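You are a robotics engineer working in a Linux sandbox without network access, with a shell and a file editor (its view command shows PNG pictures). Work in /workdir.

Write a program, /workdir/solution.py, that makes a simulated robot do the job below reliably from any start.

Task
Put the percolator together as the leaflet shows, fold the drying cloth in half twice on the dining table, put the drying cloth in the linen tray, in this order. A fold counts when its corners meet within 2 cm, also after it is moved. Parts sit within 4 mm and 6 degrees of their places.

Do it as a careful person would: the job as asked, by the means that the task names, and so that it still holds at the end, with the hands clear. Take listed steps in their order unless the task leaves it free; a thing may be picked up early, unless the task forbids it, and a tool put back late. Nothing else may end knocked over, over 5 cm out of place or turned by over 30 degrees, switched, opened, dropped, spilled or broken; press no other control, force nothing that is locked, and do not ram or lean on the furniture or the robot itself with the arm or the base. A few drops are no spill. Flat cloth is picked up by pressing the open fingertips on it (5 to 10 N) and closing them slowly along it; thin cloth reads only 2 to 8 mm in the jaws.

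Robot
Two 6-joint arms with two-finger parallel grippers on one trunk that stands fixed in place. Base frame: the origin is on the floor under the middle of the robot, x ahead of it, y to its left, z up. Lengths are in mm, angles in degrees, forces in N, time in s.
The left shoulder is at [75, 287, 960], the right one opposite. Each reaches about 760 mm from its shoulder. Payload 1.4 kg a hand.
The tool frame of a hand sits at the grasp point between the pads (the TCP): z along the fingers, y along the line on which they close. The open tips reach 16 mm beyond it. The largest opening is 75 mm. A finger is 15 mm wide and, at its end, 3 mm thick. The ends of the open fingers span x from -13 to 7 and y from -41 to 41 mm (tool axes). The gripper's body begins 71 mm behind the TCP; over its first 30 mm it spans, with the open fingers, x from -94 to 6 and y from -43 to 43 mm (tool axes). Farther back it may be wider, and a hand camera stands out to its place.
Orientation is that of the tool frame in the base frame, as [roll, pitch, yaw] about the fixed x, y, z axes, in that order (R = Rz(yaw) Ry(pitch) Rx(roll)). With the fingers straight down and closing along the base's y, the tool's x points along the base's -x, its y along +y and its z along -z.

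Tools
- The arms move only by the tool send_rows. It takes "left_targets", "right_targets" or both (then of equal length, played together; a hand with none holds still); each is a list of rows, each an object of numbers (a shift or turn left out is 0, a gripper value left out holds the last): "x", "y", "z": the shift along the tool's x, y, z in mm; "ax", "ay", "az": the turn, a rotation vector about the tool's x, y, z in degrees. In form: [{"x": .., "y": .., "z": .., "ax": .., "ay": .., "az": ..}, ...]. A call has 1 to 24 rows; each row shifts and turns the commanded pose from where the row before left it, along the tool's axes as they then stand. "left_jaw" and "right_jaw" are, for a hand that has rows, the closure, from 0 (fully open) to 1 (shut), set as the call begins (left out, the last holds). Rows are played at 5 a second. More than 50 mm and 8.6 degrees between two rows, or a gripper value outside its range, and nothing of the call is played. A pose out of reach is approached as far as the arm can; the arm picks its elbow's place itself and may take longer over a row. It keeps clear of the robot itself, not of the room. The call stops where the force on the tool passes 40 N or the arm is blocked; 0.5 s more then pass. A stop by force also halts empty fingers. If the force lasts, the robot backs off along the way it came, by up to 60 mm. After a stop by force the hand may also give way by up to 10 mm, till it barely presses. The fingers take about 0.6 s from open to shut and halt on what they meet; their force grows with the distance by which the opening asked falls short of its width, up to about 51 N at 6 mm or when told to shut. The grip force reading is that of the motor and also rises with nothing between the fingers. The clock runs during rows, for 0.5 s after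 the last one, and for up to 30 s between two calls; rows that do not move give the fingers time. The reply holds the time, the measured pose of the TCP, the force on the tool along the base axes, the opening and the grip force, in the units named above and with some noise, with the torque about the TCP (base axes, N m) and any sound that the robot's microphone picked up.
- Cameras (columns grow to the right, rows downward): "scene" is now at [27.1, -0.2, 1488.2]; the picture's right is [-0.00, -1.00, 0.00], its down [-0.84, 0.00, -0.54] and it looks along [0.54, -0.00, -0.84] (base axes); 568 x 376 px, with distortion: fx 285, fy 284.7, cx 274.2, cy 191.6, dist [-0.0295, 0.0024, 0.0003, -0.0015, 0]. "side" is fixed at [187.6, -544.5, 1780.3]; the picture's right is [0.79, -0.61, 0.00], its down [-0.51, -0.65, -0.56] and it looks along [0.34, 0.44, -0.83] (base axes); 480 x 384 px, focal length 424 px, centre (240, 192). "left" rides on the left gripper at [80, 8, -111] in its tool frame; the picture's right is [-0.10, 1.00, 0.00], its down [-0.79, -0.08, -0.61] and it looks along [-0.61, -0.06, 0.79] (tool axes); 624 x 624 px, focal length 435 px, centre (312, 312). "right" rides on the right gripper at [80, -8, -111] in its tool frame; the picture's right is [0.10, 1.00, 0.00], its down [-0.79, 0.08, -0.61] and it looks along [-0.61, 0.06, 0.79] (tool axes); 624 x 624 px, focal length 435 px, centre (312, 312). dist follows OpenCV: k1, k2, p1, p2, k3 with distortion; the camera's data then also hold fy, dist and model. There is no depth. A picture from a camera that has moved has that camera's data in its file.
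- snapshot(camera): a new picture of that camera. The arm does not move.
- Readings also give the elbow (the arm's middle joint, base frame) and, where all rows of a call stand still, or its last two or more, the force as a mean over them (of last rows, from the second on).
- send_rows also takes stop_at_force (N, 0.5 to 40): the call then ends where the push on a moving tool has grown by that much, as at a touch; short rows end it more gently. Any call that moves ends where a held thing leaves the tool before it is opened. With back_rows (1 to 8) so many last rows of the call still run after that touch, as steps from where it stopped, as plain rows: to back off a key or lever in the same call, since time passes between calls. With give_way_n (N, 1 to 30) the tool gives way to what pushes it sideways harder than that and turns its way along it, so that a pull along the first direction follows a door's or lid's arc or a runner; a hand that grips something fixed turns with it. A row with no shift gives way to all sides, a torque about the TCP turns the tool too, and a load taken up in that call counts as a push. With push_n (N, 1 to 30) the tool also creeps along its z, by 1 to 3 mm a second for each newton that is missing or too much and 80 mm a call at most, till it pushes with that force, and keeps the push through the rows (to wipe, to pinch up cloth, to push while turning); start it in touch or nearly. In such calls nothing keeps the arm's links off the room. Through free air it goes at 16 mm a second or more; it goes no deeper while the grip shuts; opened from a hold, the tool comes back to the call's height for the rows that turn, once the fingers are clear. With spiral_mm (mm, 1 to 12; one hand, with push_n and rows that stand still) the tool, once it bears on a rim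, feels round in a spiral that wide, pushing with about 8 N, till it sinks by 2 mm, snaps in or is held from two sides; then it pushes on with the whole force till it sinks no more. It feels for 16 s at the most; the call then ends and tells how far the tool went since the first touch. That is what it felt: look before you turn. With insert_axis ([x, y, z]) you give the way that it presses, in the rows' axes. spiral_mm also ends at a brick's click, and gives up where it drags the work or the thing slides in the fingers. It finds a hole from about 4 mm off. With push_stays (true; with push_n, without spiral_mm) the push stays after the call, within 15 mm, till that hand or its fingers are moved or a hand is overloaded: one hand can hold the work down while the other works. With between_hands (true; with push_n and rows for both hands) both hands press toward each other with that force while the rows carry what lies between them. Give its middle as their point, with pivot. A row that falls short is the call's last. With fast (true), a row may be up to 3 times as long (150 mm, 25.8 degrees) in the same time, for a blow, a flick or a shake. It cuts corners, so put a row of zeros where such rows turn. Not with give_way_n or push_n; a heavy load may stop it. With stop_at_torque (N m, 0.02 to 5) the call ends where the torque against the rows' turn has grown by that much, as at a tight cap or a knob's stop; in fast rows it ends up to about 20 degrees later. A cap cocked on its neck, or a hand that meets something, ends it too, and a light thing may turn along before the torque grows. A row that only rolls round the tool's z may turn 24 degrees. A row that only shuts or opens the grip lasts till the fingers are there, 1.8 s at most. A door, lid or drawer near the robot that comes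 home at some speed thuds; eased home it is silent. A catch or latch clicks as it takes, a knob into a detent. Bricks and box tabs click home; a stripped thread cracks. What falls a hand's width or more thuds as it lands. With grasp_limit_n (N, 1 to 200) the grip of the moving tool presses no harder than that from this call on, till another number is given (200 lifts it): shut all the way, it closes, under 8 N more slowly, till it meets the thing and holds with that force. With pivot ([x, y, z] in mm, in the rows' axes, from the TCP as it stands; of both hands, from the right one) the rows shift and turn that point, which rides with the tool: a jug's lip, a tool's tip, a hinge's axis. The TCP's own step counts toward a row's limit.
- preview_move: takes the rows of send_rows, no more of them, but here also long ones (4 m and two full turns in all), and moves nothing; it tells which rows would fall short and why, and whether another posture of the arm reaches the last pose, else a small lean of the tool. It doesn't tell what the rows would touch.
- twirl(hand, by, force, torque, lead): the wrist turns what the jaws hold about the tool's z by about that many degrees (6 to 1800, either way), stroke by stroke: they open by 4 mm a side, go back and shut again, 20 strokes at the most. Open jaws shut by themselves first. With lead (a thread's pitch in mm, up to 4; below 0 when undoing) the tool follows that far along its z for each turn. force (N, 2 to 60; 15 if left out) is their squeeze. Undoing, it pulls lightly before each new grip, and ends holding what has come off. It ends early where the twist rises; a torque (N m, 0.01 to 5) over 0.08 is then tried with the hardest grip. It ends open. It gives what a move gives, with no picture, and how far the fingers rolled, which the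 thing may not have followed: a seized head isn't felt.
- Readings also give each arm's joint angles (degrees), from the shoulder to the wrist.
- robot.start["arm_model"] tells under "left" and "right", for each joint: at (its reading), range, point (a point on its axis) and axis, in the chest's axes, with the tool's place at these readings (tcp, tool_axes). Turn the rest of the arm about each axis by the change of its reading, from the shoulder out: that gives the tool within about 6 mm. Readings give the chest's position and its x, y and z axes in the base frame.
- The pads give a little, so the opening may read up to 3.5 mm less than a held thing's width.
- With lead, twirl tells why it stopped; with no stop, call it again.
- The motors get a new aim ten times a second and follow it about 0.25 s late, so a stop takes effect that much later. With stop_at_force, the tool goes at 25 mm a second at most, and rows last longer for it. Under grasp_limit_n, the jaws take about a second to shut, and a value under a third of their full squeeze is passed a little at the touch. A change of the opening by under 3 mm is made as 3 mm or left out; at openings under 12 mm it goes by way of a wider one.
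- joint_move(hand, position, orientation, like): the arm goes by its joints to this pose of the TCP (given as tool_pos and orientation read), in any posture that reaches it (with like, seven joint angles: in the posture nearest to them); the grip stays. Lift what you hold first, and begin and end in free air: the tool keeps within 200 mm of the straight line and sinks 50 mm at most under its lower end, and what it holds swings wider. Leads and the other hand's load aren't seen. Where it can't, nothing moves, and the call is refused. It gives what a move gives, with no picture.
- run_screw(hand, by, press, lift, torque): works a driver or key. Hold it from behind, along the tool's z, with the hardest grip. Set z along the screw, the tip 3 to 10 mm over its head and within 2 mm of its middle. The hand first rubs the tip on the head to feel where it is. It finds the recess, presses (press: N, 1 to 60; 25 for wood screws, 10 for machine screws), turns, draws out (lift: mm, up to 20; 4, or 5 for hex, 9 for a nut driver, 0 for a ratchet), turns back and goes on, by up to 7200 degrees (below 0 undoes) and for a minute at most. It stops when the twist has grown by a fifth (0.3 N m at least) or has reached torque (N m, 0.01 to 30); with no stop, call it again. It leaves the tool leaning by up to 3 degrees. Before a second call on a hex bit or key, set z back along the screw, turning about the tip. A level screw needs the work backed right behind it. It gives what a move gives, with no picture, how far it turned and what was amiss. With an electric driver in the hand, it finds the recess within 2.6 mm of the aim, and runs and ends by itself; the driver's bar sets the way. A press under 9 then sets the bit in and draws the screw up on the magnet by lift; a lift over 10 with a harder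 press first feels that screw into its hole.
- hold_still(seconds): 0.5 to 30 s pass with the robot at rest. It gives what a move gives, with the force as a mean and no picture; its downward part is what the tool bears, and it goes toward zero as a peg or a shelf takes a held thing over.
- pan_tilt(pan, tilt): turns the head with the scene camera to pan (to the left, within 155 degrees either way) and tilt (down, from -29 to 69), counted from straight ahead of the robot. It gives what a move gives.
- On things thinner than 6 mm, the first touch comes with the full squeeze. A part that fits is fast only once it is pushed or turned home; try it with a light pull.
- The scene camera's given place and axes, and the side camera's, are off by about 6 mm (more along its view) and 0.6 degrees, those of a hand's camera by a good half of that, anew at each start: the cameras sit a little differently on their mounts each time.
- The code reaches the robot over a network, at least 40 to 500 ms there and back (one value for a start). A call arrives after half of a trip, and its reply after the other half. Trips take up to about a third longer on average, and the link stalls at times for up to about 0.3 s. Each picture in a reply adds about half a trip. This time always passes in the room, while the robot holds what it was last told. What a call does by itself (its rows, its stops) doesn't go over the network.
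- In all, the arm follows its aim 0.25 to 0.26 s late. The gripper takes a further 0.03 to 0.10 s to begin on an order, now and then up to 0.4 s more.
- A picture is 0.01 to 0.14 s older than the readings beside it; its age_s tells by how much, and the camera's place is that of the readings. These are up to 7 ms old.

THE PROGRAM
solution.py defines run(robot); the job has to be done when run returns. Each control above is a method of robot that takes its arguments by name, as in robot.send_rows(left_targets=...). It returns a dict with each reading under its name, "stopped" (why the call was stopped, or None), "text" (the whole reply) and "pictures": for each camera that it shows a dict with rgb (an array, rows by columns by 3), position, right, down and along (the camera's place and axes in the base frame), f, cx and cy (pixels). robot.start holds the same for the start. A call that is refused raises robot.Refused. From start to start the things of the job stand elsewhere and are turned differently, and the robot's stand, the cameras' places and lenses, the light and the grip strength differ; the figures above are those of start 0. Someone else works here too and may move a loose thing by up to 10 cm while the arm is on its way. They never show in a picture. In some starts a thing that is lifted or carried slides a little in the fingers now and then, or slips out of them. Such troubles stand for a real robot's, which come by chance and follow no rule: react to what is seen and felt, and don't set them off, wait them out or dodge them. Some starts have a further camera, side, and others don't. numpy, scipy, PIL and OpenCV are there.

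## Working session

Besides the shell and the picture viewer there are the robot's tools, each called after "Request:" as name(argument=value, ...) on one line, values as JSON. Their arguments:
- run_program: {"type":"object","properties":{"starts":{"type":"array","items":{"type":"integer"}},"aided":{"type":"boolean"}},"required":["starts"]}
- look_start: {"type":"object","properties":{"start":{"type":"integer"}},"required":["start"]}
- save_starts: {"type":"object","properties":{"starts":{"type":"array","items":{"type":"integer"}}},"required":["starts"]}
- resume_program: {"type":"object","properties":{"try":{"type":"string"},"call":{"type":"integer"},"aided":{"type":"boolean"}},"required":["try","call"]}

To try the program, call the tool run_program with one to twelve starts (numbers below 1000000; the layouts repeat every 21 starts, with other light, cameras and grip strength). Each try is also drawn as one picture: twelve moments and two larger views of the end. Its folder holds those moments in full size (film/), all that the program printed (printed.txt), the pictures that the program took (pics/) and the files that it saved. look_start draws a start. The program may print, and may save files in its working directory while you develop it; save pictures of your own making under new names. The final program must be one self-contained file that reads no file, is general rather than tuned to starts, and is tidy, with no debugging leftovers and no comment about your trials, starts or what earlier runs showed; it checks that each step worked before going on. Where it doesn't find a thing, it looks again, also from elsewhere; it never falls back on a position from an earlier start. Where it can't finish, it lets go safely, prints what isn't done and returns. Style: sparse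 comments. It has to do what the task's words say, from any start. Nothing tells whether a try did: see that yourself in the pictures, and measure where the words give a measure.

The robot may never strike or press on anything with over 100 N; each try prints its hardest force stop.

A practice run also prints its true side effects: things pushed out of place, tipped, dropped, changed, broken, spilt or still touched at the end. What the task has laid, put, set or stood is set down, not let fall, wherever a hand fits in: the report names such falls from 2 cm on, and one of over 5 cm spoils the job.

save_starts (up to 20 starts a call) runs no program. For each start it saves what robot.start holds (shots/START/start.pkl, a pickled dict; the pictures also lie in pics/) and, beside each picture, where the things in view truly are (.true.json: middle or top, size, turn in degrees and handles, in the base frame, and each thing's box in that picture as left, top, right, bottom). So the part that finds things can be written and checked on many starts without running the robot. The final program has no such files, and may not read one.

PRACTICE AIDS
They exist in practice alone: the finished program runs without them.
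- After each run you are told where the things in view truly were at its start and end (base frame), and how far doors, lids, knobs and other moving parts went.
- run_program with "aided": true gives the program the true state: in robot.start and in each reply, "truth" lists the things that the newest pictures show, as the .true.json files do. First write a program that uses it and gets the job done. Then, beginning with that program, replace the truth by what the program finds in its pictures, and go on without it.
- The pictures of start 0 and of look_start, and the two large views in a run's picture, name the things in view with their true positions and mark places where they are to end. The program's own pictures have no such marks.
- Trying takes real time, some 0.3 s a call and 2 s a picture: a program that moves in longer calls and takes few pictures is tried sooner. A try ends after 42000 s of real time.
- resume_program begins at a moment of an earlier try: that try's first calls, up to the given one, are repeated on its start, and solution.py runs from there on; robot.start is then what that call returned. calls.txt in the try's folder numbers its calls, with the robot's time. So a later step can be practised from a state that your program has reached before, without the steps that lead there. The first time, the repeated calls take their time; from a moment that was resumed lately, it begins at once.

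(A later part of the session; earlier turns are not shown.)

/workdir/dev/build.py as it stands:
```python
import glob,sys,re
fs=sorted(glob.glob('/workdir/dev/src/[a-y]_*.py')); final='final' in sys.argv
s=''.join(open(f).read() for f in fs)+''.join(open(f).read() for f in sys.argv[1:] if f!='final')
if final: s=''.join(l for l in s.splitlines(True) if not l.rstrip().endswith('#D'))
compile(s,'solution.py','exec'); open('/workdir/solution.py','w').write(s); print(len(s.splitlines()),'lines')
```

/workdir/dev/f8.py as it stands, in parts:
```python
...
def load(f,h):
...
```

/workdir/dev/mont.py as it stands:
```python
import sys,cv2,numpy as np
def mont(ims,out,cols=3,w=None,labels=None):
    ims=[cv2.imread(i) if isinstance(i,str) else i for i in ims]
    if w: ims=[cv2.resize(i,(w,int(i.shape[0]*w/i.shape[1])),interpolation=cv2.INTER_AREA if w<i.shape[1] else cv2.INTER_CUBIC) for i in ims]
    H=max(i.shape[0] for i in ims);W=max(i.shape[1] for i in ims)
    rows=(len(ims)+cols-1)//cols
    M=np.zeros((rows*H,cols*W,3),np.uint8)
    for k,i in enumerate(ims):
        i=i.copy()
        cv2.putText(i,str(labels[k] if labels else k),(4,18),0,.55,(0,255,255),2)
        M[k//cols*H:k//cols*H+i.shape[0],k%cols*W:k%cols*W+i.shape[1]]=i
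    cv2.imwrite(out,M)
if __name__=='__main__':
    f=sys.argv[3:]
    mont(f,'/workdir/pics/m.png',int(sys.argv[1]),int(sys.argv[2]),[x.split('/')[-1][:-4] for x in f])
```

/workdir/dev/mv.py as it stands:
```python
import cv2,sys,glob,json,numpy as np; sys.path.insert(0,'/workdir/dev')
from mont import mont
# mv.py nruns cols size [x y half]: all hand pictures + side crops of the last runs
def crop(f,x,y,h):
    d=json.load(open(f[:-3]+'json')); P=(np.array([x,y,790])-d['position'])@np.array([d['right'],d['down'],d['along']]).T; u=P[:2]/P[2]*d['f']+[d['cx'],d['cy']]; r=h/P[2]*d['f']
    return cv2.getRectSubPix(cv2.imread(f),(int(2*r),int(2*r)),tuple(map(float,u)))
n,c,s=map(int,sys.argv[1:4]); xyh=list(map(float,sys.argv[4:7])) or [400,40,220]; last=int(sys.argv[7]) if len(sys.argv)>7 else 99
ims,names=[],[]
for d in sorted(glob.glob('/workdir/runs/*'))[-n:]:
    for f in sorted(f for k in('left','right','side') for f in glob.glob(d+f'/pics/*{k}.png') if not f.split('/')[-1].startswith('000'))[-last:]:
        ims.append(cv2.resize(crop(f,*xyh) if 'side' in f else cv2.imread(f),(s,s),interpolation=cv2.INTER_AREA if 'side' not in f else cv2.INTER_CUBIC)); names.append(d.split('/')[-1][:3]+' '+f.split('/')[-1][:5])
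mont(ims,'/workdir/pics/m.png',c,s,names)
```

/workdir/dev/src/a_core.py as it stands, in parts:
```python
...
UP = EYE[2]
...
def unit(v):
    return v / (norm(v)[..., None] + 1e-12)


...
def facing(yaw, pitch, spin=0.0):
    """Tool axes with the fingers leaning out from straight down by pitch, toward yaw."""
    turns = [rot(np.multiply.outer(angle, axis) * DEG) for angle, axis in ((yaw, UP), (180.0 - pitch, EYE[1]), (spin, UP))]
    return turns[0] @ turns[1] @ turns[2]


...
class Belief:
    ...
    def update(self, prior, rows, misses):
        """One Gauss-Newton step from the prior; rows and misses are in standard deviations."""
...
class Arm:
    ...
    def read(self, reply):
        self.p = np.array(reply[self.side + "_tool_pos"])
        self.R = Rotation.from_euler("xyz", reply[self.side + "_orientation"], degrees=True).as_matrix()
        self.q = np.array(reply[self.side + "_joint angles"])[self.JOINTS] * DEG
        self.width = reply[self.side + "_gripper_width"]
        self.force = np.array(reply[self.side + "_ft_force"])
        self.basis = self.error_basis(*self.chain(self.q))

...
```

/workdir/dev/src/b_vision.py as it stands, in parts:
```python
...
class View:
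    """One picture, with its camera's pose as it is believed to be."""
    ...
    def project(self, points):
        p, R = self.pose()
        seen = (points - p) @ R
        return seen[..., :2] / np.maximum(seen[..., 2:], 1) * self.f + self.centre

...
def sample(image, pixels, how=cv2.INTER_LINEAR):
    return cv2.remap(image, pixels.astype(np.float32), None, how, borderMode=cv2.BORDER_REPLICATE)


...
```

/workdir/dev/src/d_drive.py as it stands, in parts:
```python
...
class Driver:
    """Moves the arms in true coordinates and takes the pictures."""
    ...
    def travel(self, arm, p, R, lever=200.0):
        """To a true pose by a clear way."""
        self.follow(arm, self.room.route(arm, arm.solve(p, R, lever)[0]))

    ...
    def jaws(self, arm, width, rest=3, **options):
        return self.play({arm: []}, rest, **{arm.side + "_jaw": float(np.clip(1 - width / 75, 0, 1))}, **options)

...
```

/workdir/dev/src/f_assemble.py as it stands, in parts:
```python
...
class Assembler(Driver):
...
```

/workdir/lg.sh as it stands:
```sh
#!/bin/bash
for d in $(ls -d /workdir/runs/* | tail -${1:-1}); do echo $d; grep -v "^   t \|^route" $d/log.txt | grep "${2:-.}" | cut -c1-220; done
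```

```bash
cd /workdir && ./lg.sh 1 "SHORT\|STEP\|RESULT" ; python3 dev/mv.py 1 3 460 420 100 220
```

```text
/workdir/runs/086_start2
STEP lean x [ -5   5 152 131] y [ 3 -3 39 17] z [ 1  3 75 72]
STEP in x [ -5   5 152 131] y [ 3 -3 39 17] z [ 1  3 75 72]
STEP clamped 2.4 163.0 29.0 89.0 x [ -5   5 156 155] y [ 3 -3 27 27] z [ 1  3 73 69]
STEP 188 178 2.1 2.4 101 x [ -4   6 147 147] y [ 3 -3  9  6] z [ 1  3 84 82]
STEP in tool [[18.0, 2.0, -0.0], [22.0, 0.0, 0.0]] R [156.  18.  97.] L [190.  69. 177.]
STEP 180 165 2.1 2.4 88 x [ -4   6 150 151] y [ 3 -3  1 -1] z [  1   3 117 118]
STEP in tool [[16.0, 5.0, 1.0], [17.0, 3.0, 2.0]] R [157.  15. 118.] L [182.  87. 162.]
STEP 165 135 2.1 2.4 103 x [ -4   7 130 131] y [ 3 -3  7  5] z [ 1  3 97 97]
STEP in tool [[14.0, 3.0, 2.0], [15.0, 3.0, 2.0]] R [136.  20. 100.] L [168. 110. 137.]
STEP 110 100 2.1 2.4 104 x [-4  7 74 75] y [ 3 -3  4  2] z [ 1  3 82 82]
STEP in tool [[14.0, 3.0, 1.0], [16.0, 3.0, 2.0]] R [81. 16. 87.] L [112. 114. 105.]
STEP 65 50 2.1 2.4 103 x [-4  7 27 28] y [ 3 -3  4  1] z [ 1  3 40 39]
STEP in tool [[14.0, 2.0, 0.0], [17.0, 2.0, 2.0]] R [34. 16. 44.] L [ 67. 113.  53.]
STEP 45 22 2.1 2.4 103 x [-5  6  7  7] y [ 2 -3  4  2] z [ 1  3 13 12]
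STEP in tool [[15.0, 2.0, 0.0], [16.0, 2.0, 2.0]] R [14. 17. 16.] L [ 45. 114.  25.]
STEP L off x [-5  6  7  7] y [ 2 -3  4  1] z [ 1  3 13 13]
STEP R off x [-5  6  3  5] y [ 3 -3  5 -2] z [1 3 5 6]
STEP RESULT 12 [[-2, -7], [4, 4], [-4, 1], [3, 3]] [1, 3, 5, 6] [434. -18. 754.] 0.27 783.0
```

View /workdir/pics/m.png

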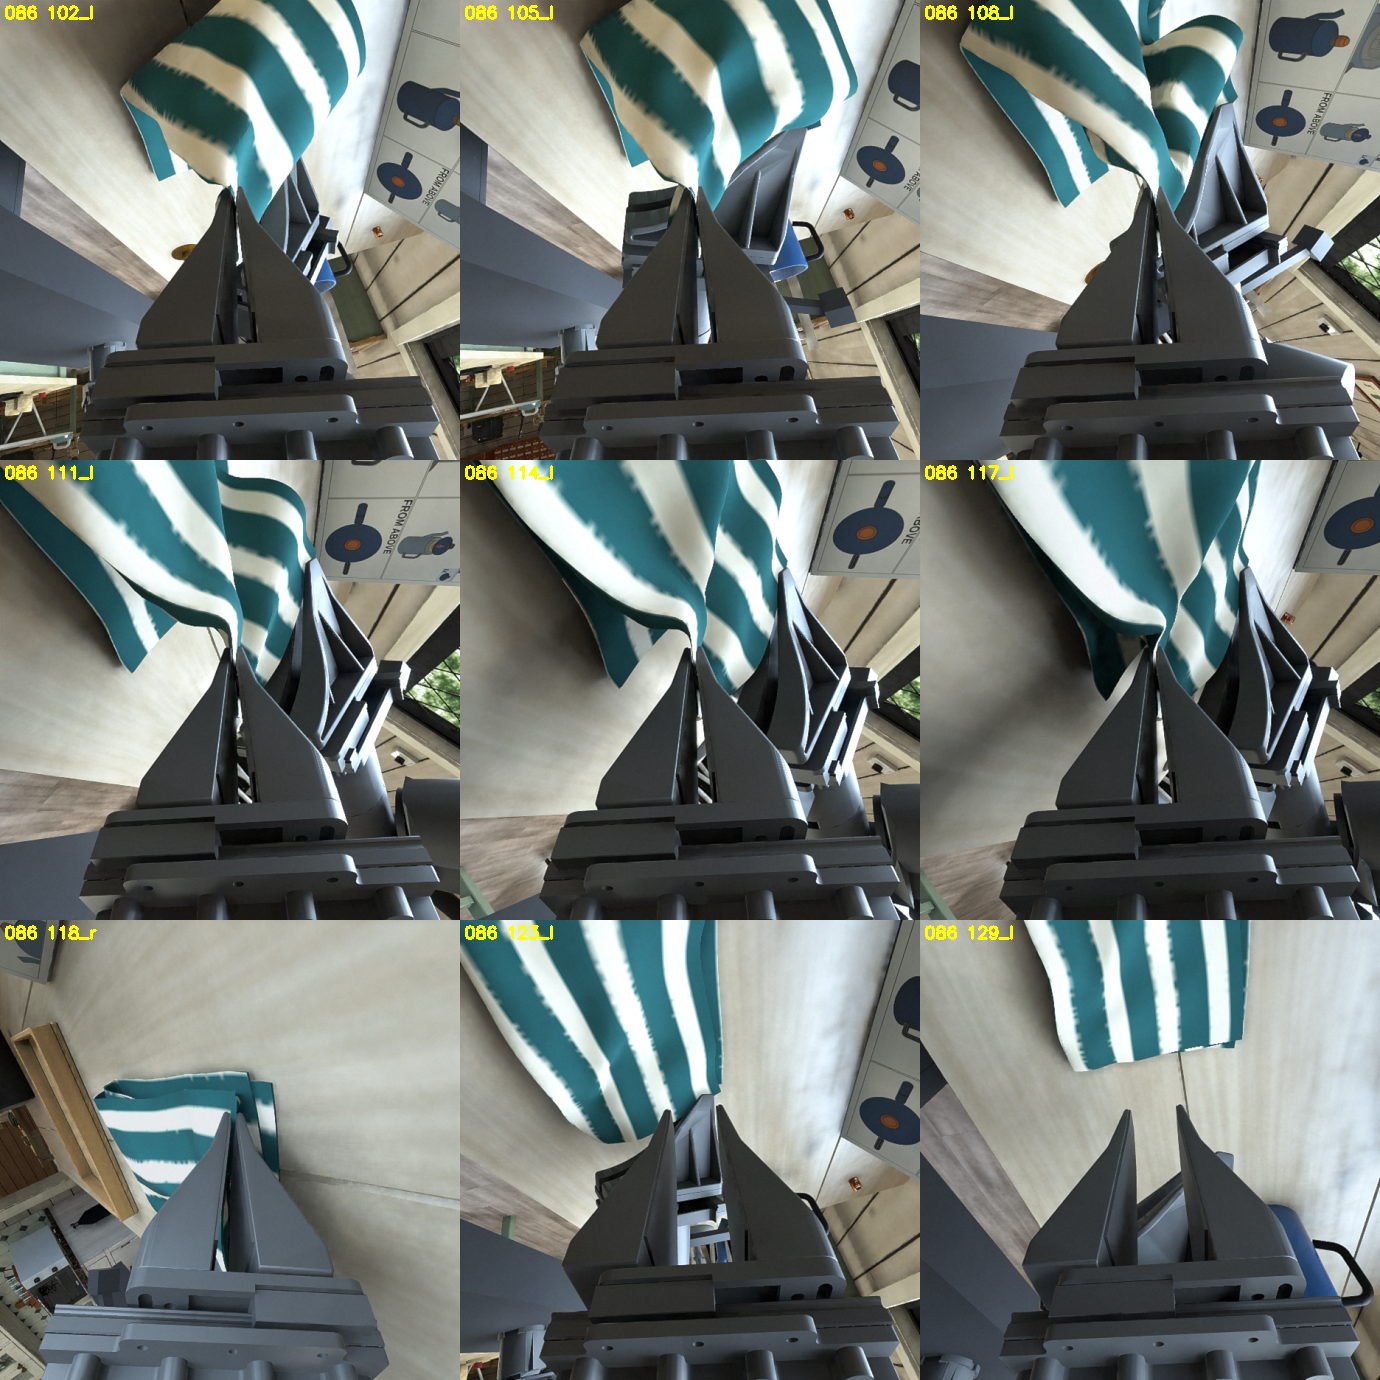

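```bash
cd /workdir && cp dev/x22.py dev/x22_good.py
python3 - <<'EOF'
import cv2,sys; sys.path.insert(0,'dev')
from mont import mont
import numpy as np
ims=[cv2.imread(f'shots/{s}/pics/000_scene.png')[30:330,40:520] for s in (0,1,3,4,5,8,11,17,23,26,29,33)]
cv2.imwrite('pics/m.png',np.vstack([np.hstack(ims[k:k+3]) for k in range(0,12,3)]))
EOF
ls shots/0 shots/0/pics; python3 -c "
import json
for t in json.load(open('/workdir/shots/0/pics/000_scene.true.json')): print(t)" | cut -c1-330
```

```text
shots/0:
pics
start.pkl

shots/0/pics:
000_left.json
000_left.png
000_left.true.json
000_right.json
000_right.png
000_right.true.json
000_scene.json
000_scene.png
000_scene.true.json
000_side.json
000_side.png
000_side.true.json
time_s
things
```

View /workdir/pics/m.png

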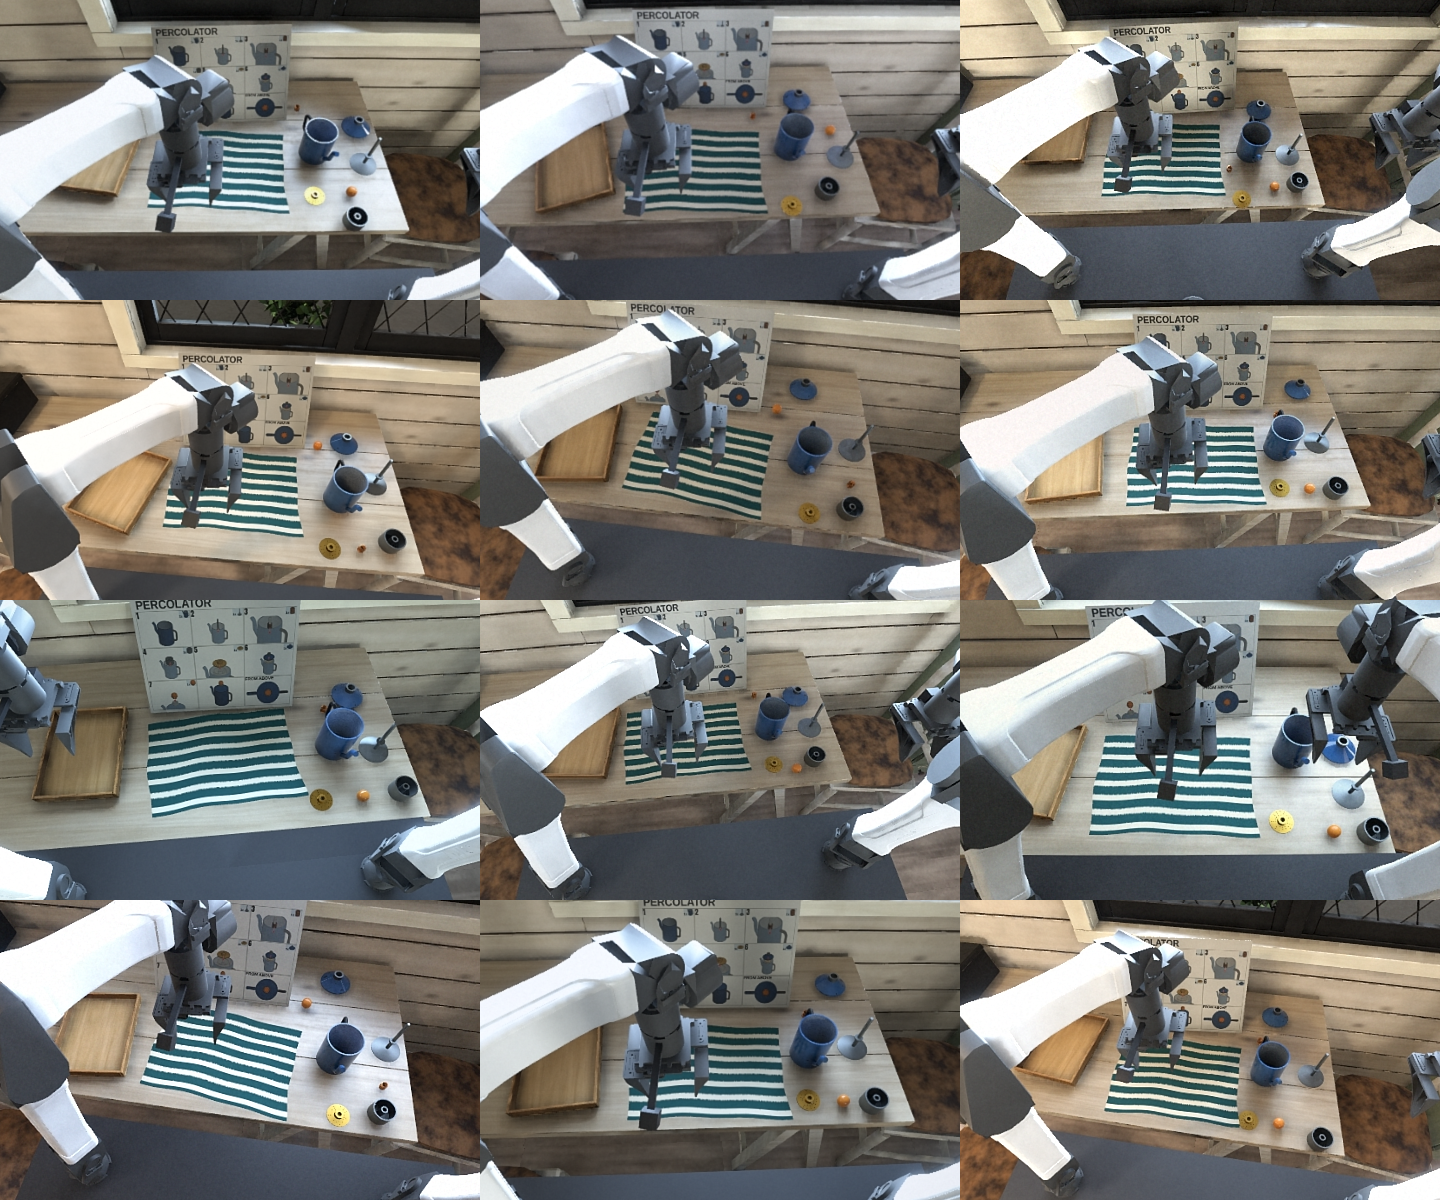

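```bash
cd /workdir && cat > dev/x30.py <<'EOF'
import pickle
def run(robot):
    j=Assembler(robot); L,Rr=j.left,j.right; F=[]; V=lambda *a: np.array(a,float)
    def shot(c):
        r=robot.snapshot(camera=c); F.append((c,{k:v for k,v in j.reply.items() if k not in('truth','pictures')},r['pictures'][c],r['truth']))
    j.travel(L,V(190,520,1020),facing(55,5)); j.travel(Rr,V(190,-520,1020),facing(-55,5)); shot('scene')
    for a in(L,Rr):
        for w in(75,48,24): j.jaws(a,w,rest=5); shot(a.side)
    j.jaws(Rr,0); j.jaws(L,0)
    for p,y,t in(((250,-470,1000),15,5),((260,-330,1000),-10,-8),((330,-400,990),0,20),((310,-150,1000),-35,10),((330,-250,1000),35,10)):
        j.travel(Rr,V(*p),facing(y,t)); shot('right')
    j.travel(Rr,V(190,-520,1020),facing(-55,5))
    for p,y,t in(((290,410,1000),0,10),((290,170,1000),-20,0),((340,30,980),-55,15)):
        j.travel(L,V(*p),facing(y,t)); shot('left')
    pickle.dump((robot.start,F),open('frames.pkl','wb'))
EOF
python3 dev/build.py dev/x30.py
```

```text
898 lines
```

Request:
run_program(starts=[42,43,45,46,47,50,53,59], aided=true)

```text
start 42: the program ran to its end; ended at 54 s after 34 calls; force stops 0; side effects: none; picture: runs/087_start42/film.png
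truly, at the start (base frame, mm): coffee pot middle [544.0, -252.0, 807.0], turned 20.0 degrees; pump stem middle [502.0, -402.0, 815.0], turned -65.0 degrees; copper spring middle [732.0, -223.0, 760.0], turned 150.0 degrees; coffee filter cup middle [314.0, -327.0, 770.0], turned -10.0 degrees; spreader plate middle [393.0, -233.0, 757.0], turned -92.0 degrees; coffee pot lid middle [647.0, -412.0, 773.0], turned -112.0 degrees; amber knob middle [399.0, -338.0, 765.0], turned 63.0 degrees; drying cloth middle [493.0, 45.0, 751.0], its own corners [[339.0, -155.0, 751.0], [619.0, -165.0, 751.0], [641.0, 237.0, 751.0], [359.0, 247.0, 751.0]], 100% lying open; dining table top [571.0, 30.0, 750.0], turned -90.0 degrees; linen tray top [539.0, 421.0, 757.0], turned -98.0 degrees
truly, at the end (base frame, mm): coffee pot middle [544.0, -252.0, 807.0], turned 20.0 degrees; pump stem middle [502.0, -402.0, 815.0], turned -65.0 degrees; copper spring middle [732.0, -223.0, 760.0], turned 150.0 degrees; coffee filter cup middle [314.0, -327.0, 770.0], turned -10.0 degrees; spreader plate middle [393.0, -233.0, 757.0], turned -92.0 degrees; coffee pot lid middle [647.0, -412.0, 773.0], turned -112.0 degrees; amber knob middle [399.0, -338.0, 765.0], turned 63.0 degrees; drying cloth middle [493.0, 45.0, 751.0], its own corners [[339.0, -155.0, 751.0], [619.0, -165.0, 751.0], [641.0, 237.0, 751.0], [359.0, 247.0, 751.0]], 100% lying open; dining table top [571.0, 30.0, 750.0], turned -90.0 degrees; linen tray top [539.0, 421.0, 757.0], turned -98.0 degrees; leaflet middle [771.0, 33.0, 883.0], turned -88.0 degrees

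start 43: the program ran to its end; ended at 53 s after 34 calls; force stops 0; side effects: none; picture: runs/087_start43/film.png
truly, at the start (base frame, mm): coffee pot middle [507.0, -254.0, 807.0], turned 1.0 degrees; pump stem middle [470.0, -411.0, 815.0], turned -105.0 degrees; copper spring middle [635.0, -153.0, 760.0], turned -149.0 degrees; coffee filter cup middle [356.0, -335.0, 770.0], turned -121.0 degrees; spreader plate middle [315.0, -232.0, 757.0], turned -161.0 degrees; coffee pot lid middle [706.0, -316.0, 773.0], turned -22.0 degrees; amber knob middle [565.0, -398.0, 765.0], turned -72.0 degrees; drying cloth middle [446.0, 39.0, 751.0], its own corners [[295.0, -163.0, 751.0], [576.0, -169.0, 751.0], [591.0, 233.0, 751.0], [309.0, 239.0, 751.0]], 100% lying open; dining table top [571.0, 30.0, 750.0], turned -90.0 degrees; linen tray top [465.0, 404.0, 757.0], turned -74.0 degrees
truly, at the end (base frame, mm): coffee pot middle [507.0, -254.0, 807.0], turned 1.0 degrees; pump stem middle [470.0, -411.0, 815.0], turned -105.0 degrees; copper spring middle [635.0, -153.0, 760.0], turned -149.0 degrees; coffee filter cup middle [356.0, -335.0, 770.0], turned -121.0 degrees; spreader plate middle [315.0, -232.0, 757.0], turned -161.0 degrees; coffee pot lid middle [706.0, -316.0, 773.0], turned -22.0 degrees; amber knob middle [565.0, -398.0, 765.0], turned -72.0 degrees; drying cloth middle [446.0, 39.0, 751.0], its own corners [[295.0, -163.0, 751.0], [576.0, -169.0, 751.0], [591.0, 233.0, 751.0], [309.0, 239.0, 751.0]], 100% lying open; dining table top [571.0, 30.0, 750.0], turned -90.0 degrees; linen tray top [465.0, 404.0, 757.0], turned -74.0 degrees; linen tray middle [465.0, 404.0, 765.0], turned -74.0 degrees

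start 45: the program ran to its end; ended at 46 s after 34 calls; force stops 0; side effects: none; picture: runs/087_start45/film.png
truly, at the start (base frame, mm): coffee pot middle [438.0, -211.0, 807.0], turned -1.0 degrees; pump stem middle [419.0, -343.0, 815.0], turned 17.0 degrees; copper spring middle [367.0, -132.0, 760.0], turned 58.0 degrees; coffee filter cup middle [307.0, -347.0, 770.0], turned -134.0 degrees; spreader plate middle [263.0, -163.0, 757.0], turned 56.0 degrees; coffee pot lid middle [620.0, -271.0, 773.0], turned -24.0 degrees; amber knob middle [297.0, -271.0, 765.0], turned -108.0 degrees; drying cloth middle [425.0, 91.0, 751.0], its own corners [[276.0, -114.0, 751.0], [558.0, -116.0, 751.0], [567.0, 287.0, 751.0], [285.0, 289.0, 751.0]], 100% lying open; dining table top [521.0, 80.0, 750.0], turned -90.0 degrees; linen tray top [541.0, 474.0, 757.0], turned -89.0 degrees; leaflet middle [714.0, 36.0, 883.0], turned -88.0 degrees
truly, at the end (base frame, mm): coffee pot middle [438.0, -211.0, 807.0], turned -1.0 degrees; pump stem middle [419.0, -343.0, 815.0], turned 17.0 degrees; copper spring middle [367.0, -132.0, 760.0], turned 58.0 degrees; coffee filter cup middle [307.0, -347.0, 770.0], turned -134.0 degrees; spreader plate middle [263.0, -163.0, 757.0], turned 56.0 degrees; coffee pot lid middle [620.0, -271.0, 773.0], turned -24.0 degrees; amber knob middle [297.0, -271.0, 765.0], turned -108.0 degrees; drying cloth middle [425.0, 91.0, 751.0], its own corners [[276.0, -114.0, 751.0], [558.0, -116.0, 751.0], [567.0, 287.0, 751.0], [285.0, 289.0, 751.0]], 100% lying open; dining table top [521.0, 80.0, 750.0], turned -90.0 degrees; linen tray top [541.0, 474.0, 757.0], turned -89.0 degrees; leaflet middle [714.0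, 36.0, 883.0], turned -88.0 degrees

start 46: the program ran to its end; ended at 46 s after 34 calls; force stops 0; side effects: none; picture: runs/087_start46/film.png
truly, at the start (base frame, mm): coffee pot middle [443.0, -278.0, 807.0], turned 8.0 degrees; pump stem middle [507.0, -398.0, 815.0], turned -179.0 degrees; copper spring middle [290.0, -318.0, 760.0], turned 38.0 degrees; coffee filter cup middle [314.0, -401.0, 770.0], turned -95.0 degrees; spreader plate middle [288.0, -234.0, 757.0], turned 104.0 degrees; coffee pot lid middle [664.0, -326.0, 773.0], turned -96.0 degrees; amber knob middle [641.0, -231.0, 765.0], turned 152.0 degrees; drying cloth middle [458.0, 44.0, 751.0], its own corners [[315.0, -164.0, 751.0], [595.0, -158.0, 751.0], [595.0, 243.0, 751.0], [314.0, 239.0, 751.0]], 100% lying open; dining table top [521.0, 30.0, 750.0], turned -90.0 degrees; linen tray top [436.0, 393.0, 757.0], turned -105.0 degrees; linen tray middle [436.0, 393.0, 765.0], turned -105.0 degrees
truly, at the end (base frame, mm): coffee pot middle [443.0, -278.0, 807.0], turned 8.0 degrees; pump stem middle [507.0, -398.0, 815.0], turned -179.0 degrees; copper spring middle [290.0, -318.0, 760.0], turned 38.0 degrees; coffee filter cup middle [314.0, -401.0, 770.0], turned -95.0 degrees; spreader plate middle [288.0, -234.0, 757.0], turned 104.0 degrees; coffee pot lid middle [664.0, -326.0, 773.0], turned -96.0 degrees; amber knob middle [641.0, -231.0, 765.0], turned 152.0 degrees; drying cloth middle [458.0, 44.0, 751.0], its own corners [[315.0, -164.0, 751.0], [595.0, -158.0, 751.0], [595.0, 243.0, 751.0], [314.0, 239.0, 751.0]], 100% lying open; dining table top [521.0, 30.0, 750.0], turned -90.0 degrees; linen tray top [436.0, 393.0, 757.0],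 turned -105.0 degrees; leaflet middle [721.0, 28.0, 883.0], turned -87.0 degrees; linen tray middle [436.0, 393.0, 765.0], turned -105.0 degrees

start 47: the program ran to its end; ended at 52 s after 34 calls; force stops 0; side effects: none; picture: runs/087_start47/film.png
truly, at the start (base frame, mm): coffee pot middle [438.0, -215.0, 807.0], turned -6.0 degrees; pump stem middle [495.0, -369.0, 815.0], turned -104.0 degrees; copper spring middle [374.0, -349.0, 760.0], turned -15.0 degrees; coffee filter cup middle [296.0, -333.0, 770.0], turned -115.0 degrees; spreader plate middle [278.0, -228.0, 757.0], turned -151.0 degrees; coffee pot lid middle [723.0, -226.0, 773.0], turned -28.0 degrees; amber knob middle [619.0, -134.0, 765.0], turned -70.0 degrees; drying cloth middle [411.0, 92.0, 751.0], its own corners [[243.0, -97.0, 751.0], [523.0, -127.0, 751.0], [571.0, 273.0, 751.0], [291.0, 303.0, 751.0]], 100% lying open; dining table top [521.0, 80.0, 750.0], turned -90.0 degrees; linen tray top [425.0, 466.0, 757.0], turned -83.0 degrees
truly, at the end (base frame, mm): coffee pot middle [438.0, -215.0, 807.0], turned -6.0 degrees; pump stem middle [495.0, -369.0, 815.0], turned -104.0 degrees; copper spring middle [374.0, -349.0, 760.0], turned -15.0 degrees; coffee filter cup middle [296.0, -333.0, 770.0], turned -115.0 degrees; spreader plate middle [278.0, -228.0, 757.0], turned -151.0 degrees; coffee pot lid middle [723.0, -226.0, 773.0], turned -28.0 degrees; amber knob middle [619.0, -134.0, 765.0], turned -70.0 degrees; drying cloth middle [411.0, 92.0, 751.0], its own corners [[243.0, -97.0, 751.0], [523.0, -127.0, 751.0], [571.0, 273.0, 751.0], [291.0, 303.0, 751.0]], 100% lying open; dining table top [521.0, 80.0, 750.0], turned -90.0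 degrees; linen tray top [425.0, 466.0, 757.0], turned -83.0 degrees; leaflet middle [699.0, 131.0, 883.0], turned -89.0 degrees

start 50: the program ran to its end; ended at 45 s after 34 calls; force stops 0; side effects: none; picture: runs/087_start50/film.png
truly, at the start (base frame, mm): coffee pot middle [490.0, -292.0, 807.0], turned 0.0 degrees; pump stem middle [509.0, -425.0, 815.0], turned -64.0 degrees; copper spring middle [624.0, -312.0, 760.0], turned 56.0 degrees; coffee filter cup middle [337.0, -428.0, 770.0], turned -3.0 degrees; spreader plate middle [353.0, -271.0, 757.0], turned -86.0 degrees; coffee pot lid middle [744.0, -415.0, 773.0], turned -176.0 degrees; amber knob middle [342.0, -354.0, 765.0], turned -100.0 degrees; drying cloth middle [452.0, -20.0, 751.0], its own corners [[303.0, -224.0, 751.0], [584.0, -227.0, 751.0], [595.0, 175.0, 751.0], [313.0, 179.0, 751.0]], 100% lying open; dining table top [571.0, -20.0, 750.0], turned -90.0 degrees; linen tray top [471.0, 368.0, 757.0], turned -84.0 degrees
truly, at the end (base frame, mm): coffee pot middle [490.0, -292.0, 807.0], turned 0.0 degrees; pump stem middle [509.0, -425.0, 815.0], turned -64.0 degrees; copper spring middle [624.0, -312.0, 760.0], turned 56.0 degrees; coffee filter cup middle [337.0, -428.0, 770.0], turned -3.0 degrees; spreader plate middle [353.0, -271.0, 757.0], turned -86.0 degrees; coffee pot lid middle [744.0, -415.0, 773.0], turned -176.0 degrees; amber knob middle [342.0, -354.0, 765.0], turned -100.0 degrees; drying cloth middle [452.0, -20.0, 751.0], its own corners [[303.0, -224.0, 751.0], [584.0, -227.0, 751.0], [595.0, 175.0, 751.0], [313.0, 179.0, 751.0]], 100% lying open; dining table top [571.0, -20.0, 750.0], turned -90.0 degrees; linen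 tray top [471.0, 368.0, 757.0], turned -84.0 degrees; linen tray middle [471.0, 368.0, 765.0], turned -84.0 degrees; leaflet middle [756.0, -60.0, 883.0], turned -91.0 degrees

start 53: the program ran to its end; ended at 58 s after 34 calls; force stops 0; side effects: none; picture: runs/087_start53/film.png
truly, at the start (base frame, mm): coffee pot middle [409.0, -320.0, 807.0], turned 5.0 degrees; pump stem middle [387.0, -435.0, 815.0], turned -87.0 degrees; copper spring middle [530.0, -322.0, 760.0], turned -108.0 degrees; coffee filter cup middle [260.0, -467.0, 770.0], turned -25.0 degrees; spreader plate middle [255.0, -256.0, 757.0], turned -78.0 degrees; coffee pot lid middle [578.0, -406.0, 773.0], turned -170.0 degrees; amber knob middle [251.0, -361.0, 765.0], turned -64.0 degrees; drying cloth middle [401.0, -11.0, 751.0], its own corners [[270.0, -227.0, 751.0], [551.0, -206.0, 751.0], [525.0, 196.0, 751.0], [245.0, 174.0, 751.0]], 100% lying open; dining table top [471.0, -20.0, 750.0], turned -90.0 degrees; linen tray top [441.0, 362.0, 757.0], turned -91.0 degrees; leaflet middle [654.0, -23.0, 883.0], turned -91.0 degrees; linen tray middle [441.0, 362.0, 765.0], turned -91.0 degrees
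truly, at the end (base frame, mm): coffee pot middle [409.0, -320.0, 807.0], turned 5.0 degrees; pump stem middle [387.0, -435.0, 815.0], turned -87.0 degrees; copper spring middle [530.0, -322.0, 760.0], turned -108.0 degrees; coffee filter cup middle [260.0, -467.0, 770.0], turned -25.0 degrees; spreader plate middle [255.0, -256.0, 757.0], turned -78.0 degrees; coffee pot lid middle [578.0, -406.0, 773.0], turned -170.0 degrees; amber knob middle [251.0, -361.0, 765.0], turned -64.0 degrees; drying cloth middle [401.0, -11.0, 751.0], its own corners [[270.0, -227.0, 751.0], [551.0, -206.0, 751.0], [525.0, 196.0, 751.0], [245.0, 174.0, 751.0]], 100% lying open; dining table top [471.0, -20.0, 750.0], turned -90.0 degrees; linen tray top [441.0, 362.0, 757.0], turned -91.0 degrees; leaflet middle [654.0, -23.0, 883.0], turned -91.0 degrees; linen tray middle [441.0, 362.0, 765.0], turned -91.0 degrees

start 59: the program ran to its end; ended at 47 s after 34 calls; force stops 0; side effects: none; picture: runs/087_start59/film.png
truly, at the start (base frame, mm): coffee pot middle [499.0, -245.0, 807.0], turned 0.0 degrees; pump stem middle [492.0, -393.0, 815.0], turned -61.0 degrees; copper spring middle [652.0, -221.0, 760.0], turned 150.0 degrees; coffee filter cup middle [367.0, -369.0, 770.0], turned -5.0 degrees; spreader plate middle [362.0, -236.0, 757.0], turned -90.0 degrees; coffee pot lid middle [634.0, -376.0, 773.0], turned 157.0 degrees; amber knob middle [335.0, -303.0, 765.0], turned -93.0 degrees; drying cloth middle [488.0, 49.0, 751.0], its own corners [[350.0, -162.0, 751.0], [631.0, -151.0, 751.0], [620.0, 252.0, 751.0], [339.0, 240.0, 751.0]], 100% lying open; dining table top [571.0, 30.0, 750.0], turned -90.0 degrees; linen tray top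 [508.0, 390.0, 757.0], turned -96.0 degrees
truly, at the end (base frame, mm): coffee pot middle [499.0, -245.0, 807.0], turned 0.0 degrees; pump stem middle [492.0, -393.0, 815.0], turned -61.0 degrees; copper spring middle [652.0, -221.0, 760.0], turned 150.0 degrees; coffee filter cup middle [367.0, -369.0, 770.0], turned -5.0 degrees; spreader plate middle [362.0, -236.0, 757.0], turned -90.0 degrees; coffee pot lid middle [634.0, -376.0, 773.0], turned 157.0 degrees; amber knob middle [335.0, -303.0, 765.0], turned -93.0 degrees; drying cloth middle [488.0, 49.0, 751.0], its own corners [[350.0, -162.0, 751.0], [631.0, -151.0, 751.0], [620.0, 252.0, 751.0], [339.0, 240.0, 751.0]], 100% lying open; dining table top [571.0, 30.0, 750.0], turned -90.0 degrees; linen tray top [508.0, 390.0, 757.0], turned -96.0 degrees; linen tray middle [508.0, 390.0, 765.0], turned -96.0 degrees
```

```bash
cd /workdir && cat dev/lib.py dev/t5.py | head -30; cat > dev/fr.py <<'EOF'
import pickle,glob,types,sys
exec(open('/workdir/dev/lib.py').read())
NAMES={'coffee pot':'pot','pump stem':'stem','copper spring':'spring','coffee filter cup':'cup','spreader plate':'plate','coffee pot lid':'lid','amber knob':'knob','drying cloth':'cloth','linen tray':'tray'}
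def frames(s):
    start,F=pickle.load(open(glob.glob(f'/workdir/runs/*_start{s}/frames.pkl')[0],'rb')); T={}
    for f in F:
        for t in f[3]: T.setdefault(NAMES.get(t['name'],t['name']),{}).update(t)
    return start,F,T
STARTS=[int(d.split('start')[1].split('/')[0]) for d in sorted(glob.glob('/workdir/runs/*/frames.pkl'))]
EOF
cd dev; python3 - <<'EOF'
from fr import *
start,F,T=frames(47)
print(T['tray'],T['leaflet'],sep='\n')
ims=[F[k][2]['rgb'][...,::-1] for k in range(7,15)]
cv2.imwrite('../pics/m.png',cv2.resize(np.vstack([np.hstack(ims[:4]),np.hstack(ims[4:])]),(1800,900),interpolation=cv2.INTER_AREA))
EOF
```

```text
import glob,pickle,json,sys,time
for _f in sorted(glob.glob('/workdir/dev/src/[a-y]_*.py')): exec(compile(open(_f).read(),_f,'exec'))
sys.path.insert(0,'/workdir/dev')
from mont import mont
np.set_printoptions(suppress=True,precision=2,linewidth=170)
NAMES={'coffee pot':'pot','pump stem':'stem','copper spring':'spring','coffee filter cup':'cup','spreader plate':'plate','coffee pot lid':'lid','amber knob':'knob'}
def things(st):
    T={}
    for f in glob.glob(f'/workdir/shots/{st}/pics/*.true.json'):
        for t in json.load(open(f))['things']: T[NAMES.get(t['name'],t['name'])]=t
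    return T
def start(st): return pickle.load(open(f'/workdir/shots/{st}/start.pkl','rb'))
def draw(view,bodies,covers,k=1):
    im=cv2.resize(view.rgb[...,::-1],None,fx=k,fy=k,interpolation=cv2.INTER_CUBIC)
    for b in bodies:
        o=Outline(view,b,covers if b.name!='fingers' else [])
        if len(o.points):
            for x in o.projected()[0]: cv2.circle(im,tuple(np.int32(((x+.5)*k-.5)*16)),10,(0,0,255),-1,shift=4)
    return im
import sys; sys.path.insert(0,'/workdir/dev')
from lib import *
import types
s=start(2); j=Driver(types.SimpleNamespace(start=s)); L,Rr=j.left,j.right
def gap(pl,Rl,pr,Rr_,wl=4,wr=3):
    ql,ml=L.solve(pl-16*Rl[:,2],Rl); qr,mr=Rr.solve(pr-16*Rr_[:,2],Rr_)
    a,ra=j.room.balls(L,ql,wl); b,rb=j.room.balls(Rr,qr,wr)
    d=norm(a[:,None]-b)-ra[:,None]-rb; big=(ra[:,None]>0)&(rb>0); d=np.where(big,d,999); i,k=np.unravel_index(d.argmin(),d.shape)
    return round(d.min(),1),i-len(a),k-len(b),a[i].round(),b[k].round(),round(float(ml),1),round(float(mr),1)
if __name__=='__main__':
    Rr_=facing(-1.5,48,-90)
{'name': 'linen tray', 'top': [425.0, 466.0, 757.0], 'size': [194.0, 254.0], 'yaw': -83.0, 'centre': [425.0, 466.0, 765.0], 'tilt': 0, 'foot_top_z': [750.0, 780.0]}
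{'name': 'leaflet', 'centre': [699.0, 131.0, 883.0], 'size': [420.0, 193.0, 265.0], 'yaw': -89.0, 'tilt': 0, 'foot_top_z': [750.0, 1015.0]}
```

View /workdir/pics/m.png

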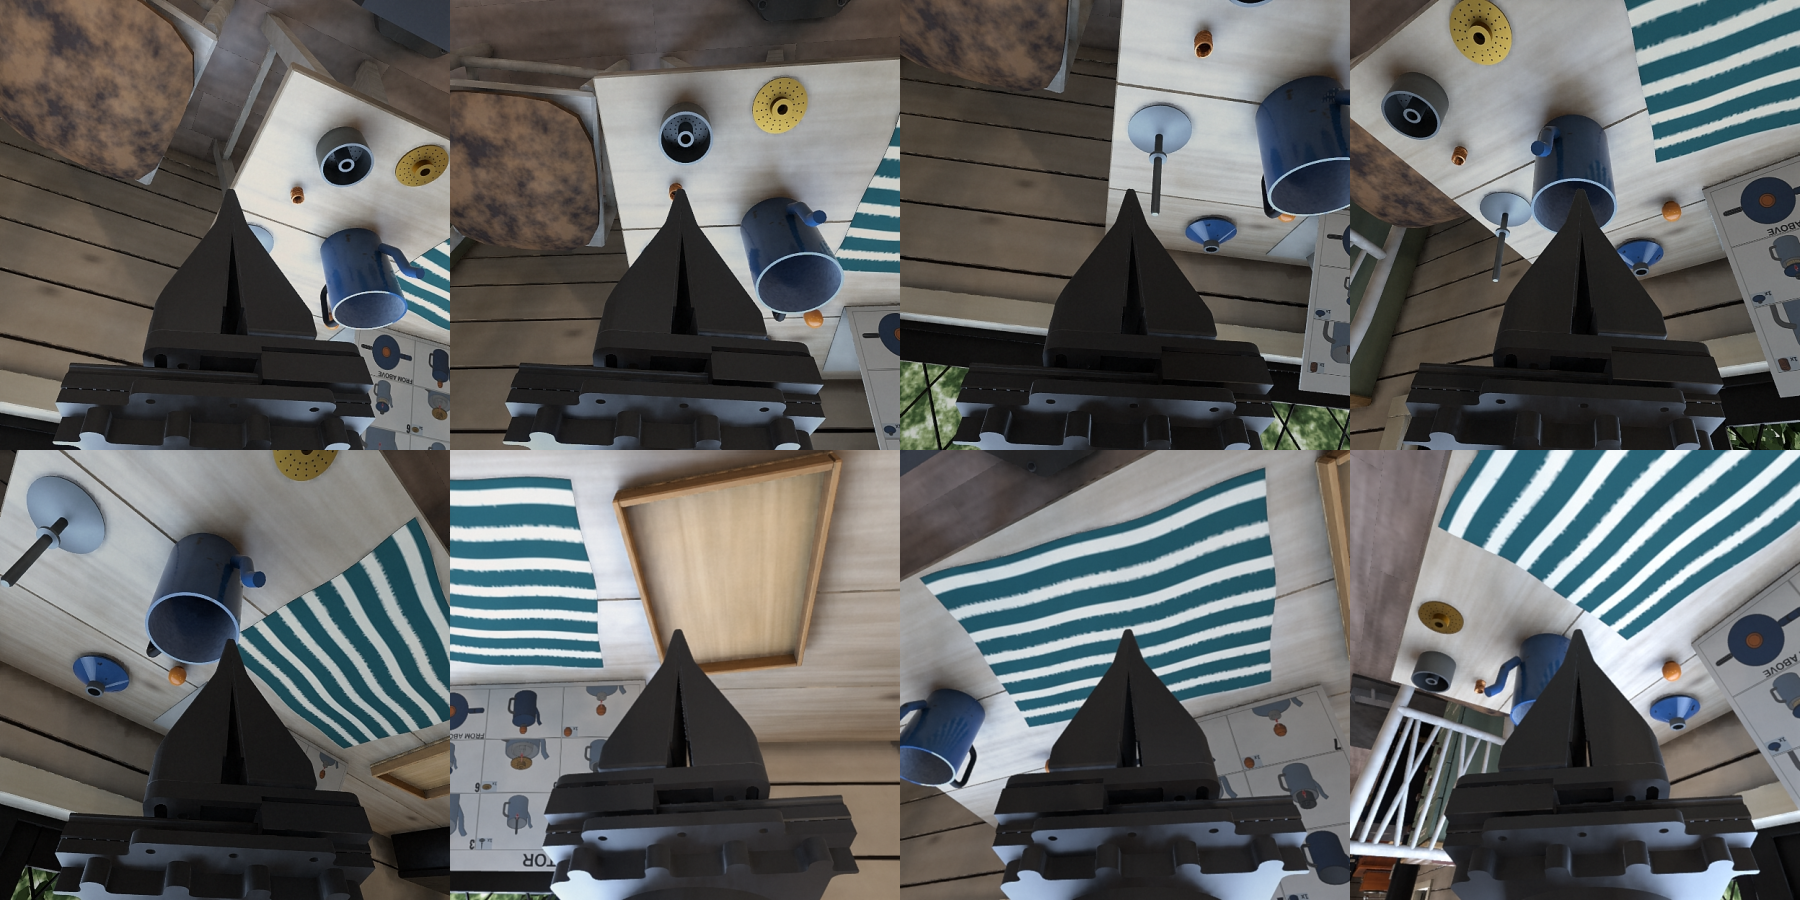

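```bash
cd /workdir/dev; python3 - <<'EOF'
from fr import *
ims=[]
for s in (42,46,47,53):
    start,F,T=frames(s); j=Driver(types.SimpleNamespace(start=start)); j.busy=[]
    c,rep,pic,_=F[0]; v=View(pic,c,j.belief)
    C=np.array(T['cloth']['own_corners']); ey=unit(C[2]+C[3]-C[0]-C[1]); ex=np.cross(ey,UP); M=C.mean(0)
    gx,gy=np.meshgrid(np.arange(180,-181,-1.),np.arange(240,-241,-1.),indexing='ij')
    im=sample(v.rgb,v.project(M+gx[...,None]*ex+gy[...,None]*ey),cv2.INTER_CUBIC)[...,::-1].copy()
    for p in C: cv2.circle(im,(int(240-(p-M)@ey),int(180-(p-M)@ex)),2,(0,0,255),-1)
    cv2.line(im,(0,180),(481,180),(0,0,255),1); ims.append(im)
cv2.imwrite('../pics/m.png',np.vstack([np.hstack(ims[:2]),np.hstack(ims[2:])]))
EOF
rm -f log.txt
```

```text
(no output)
```

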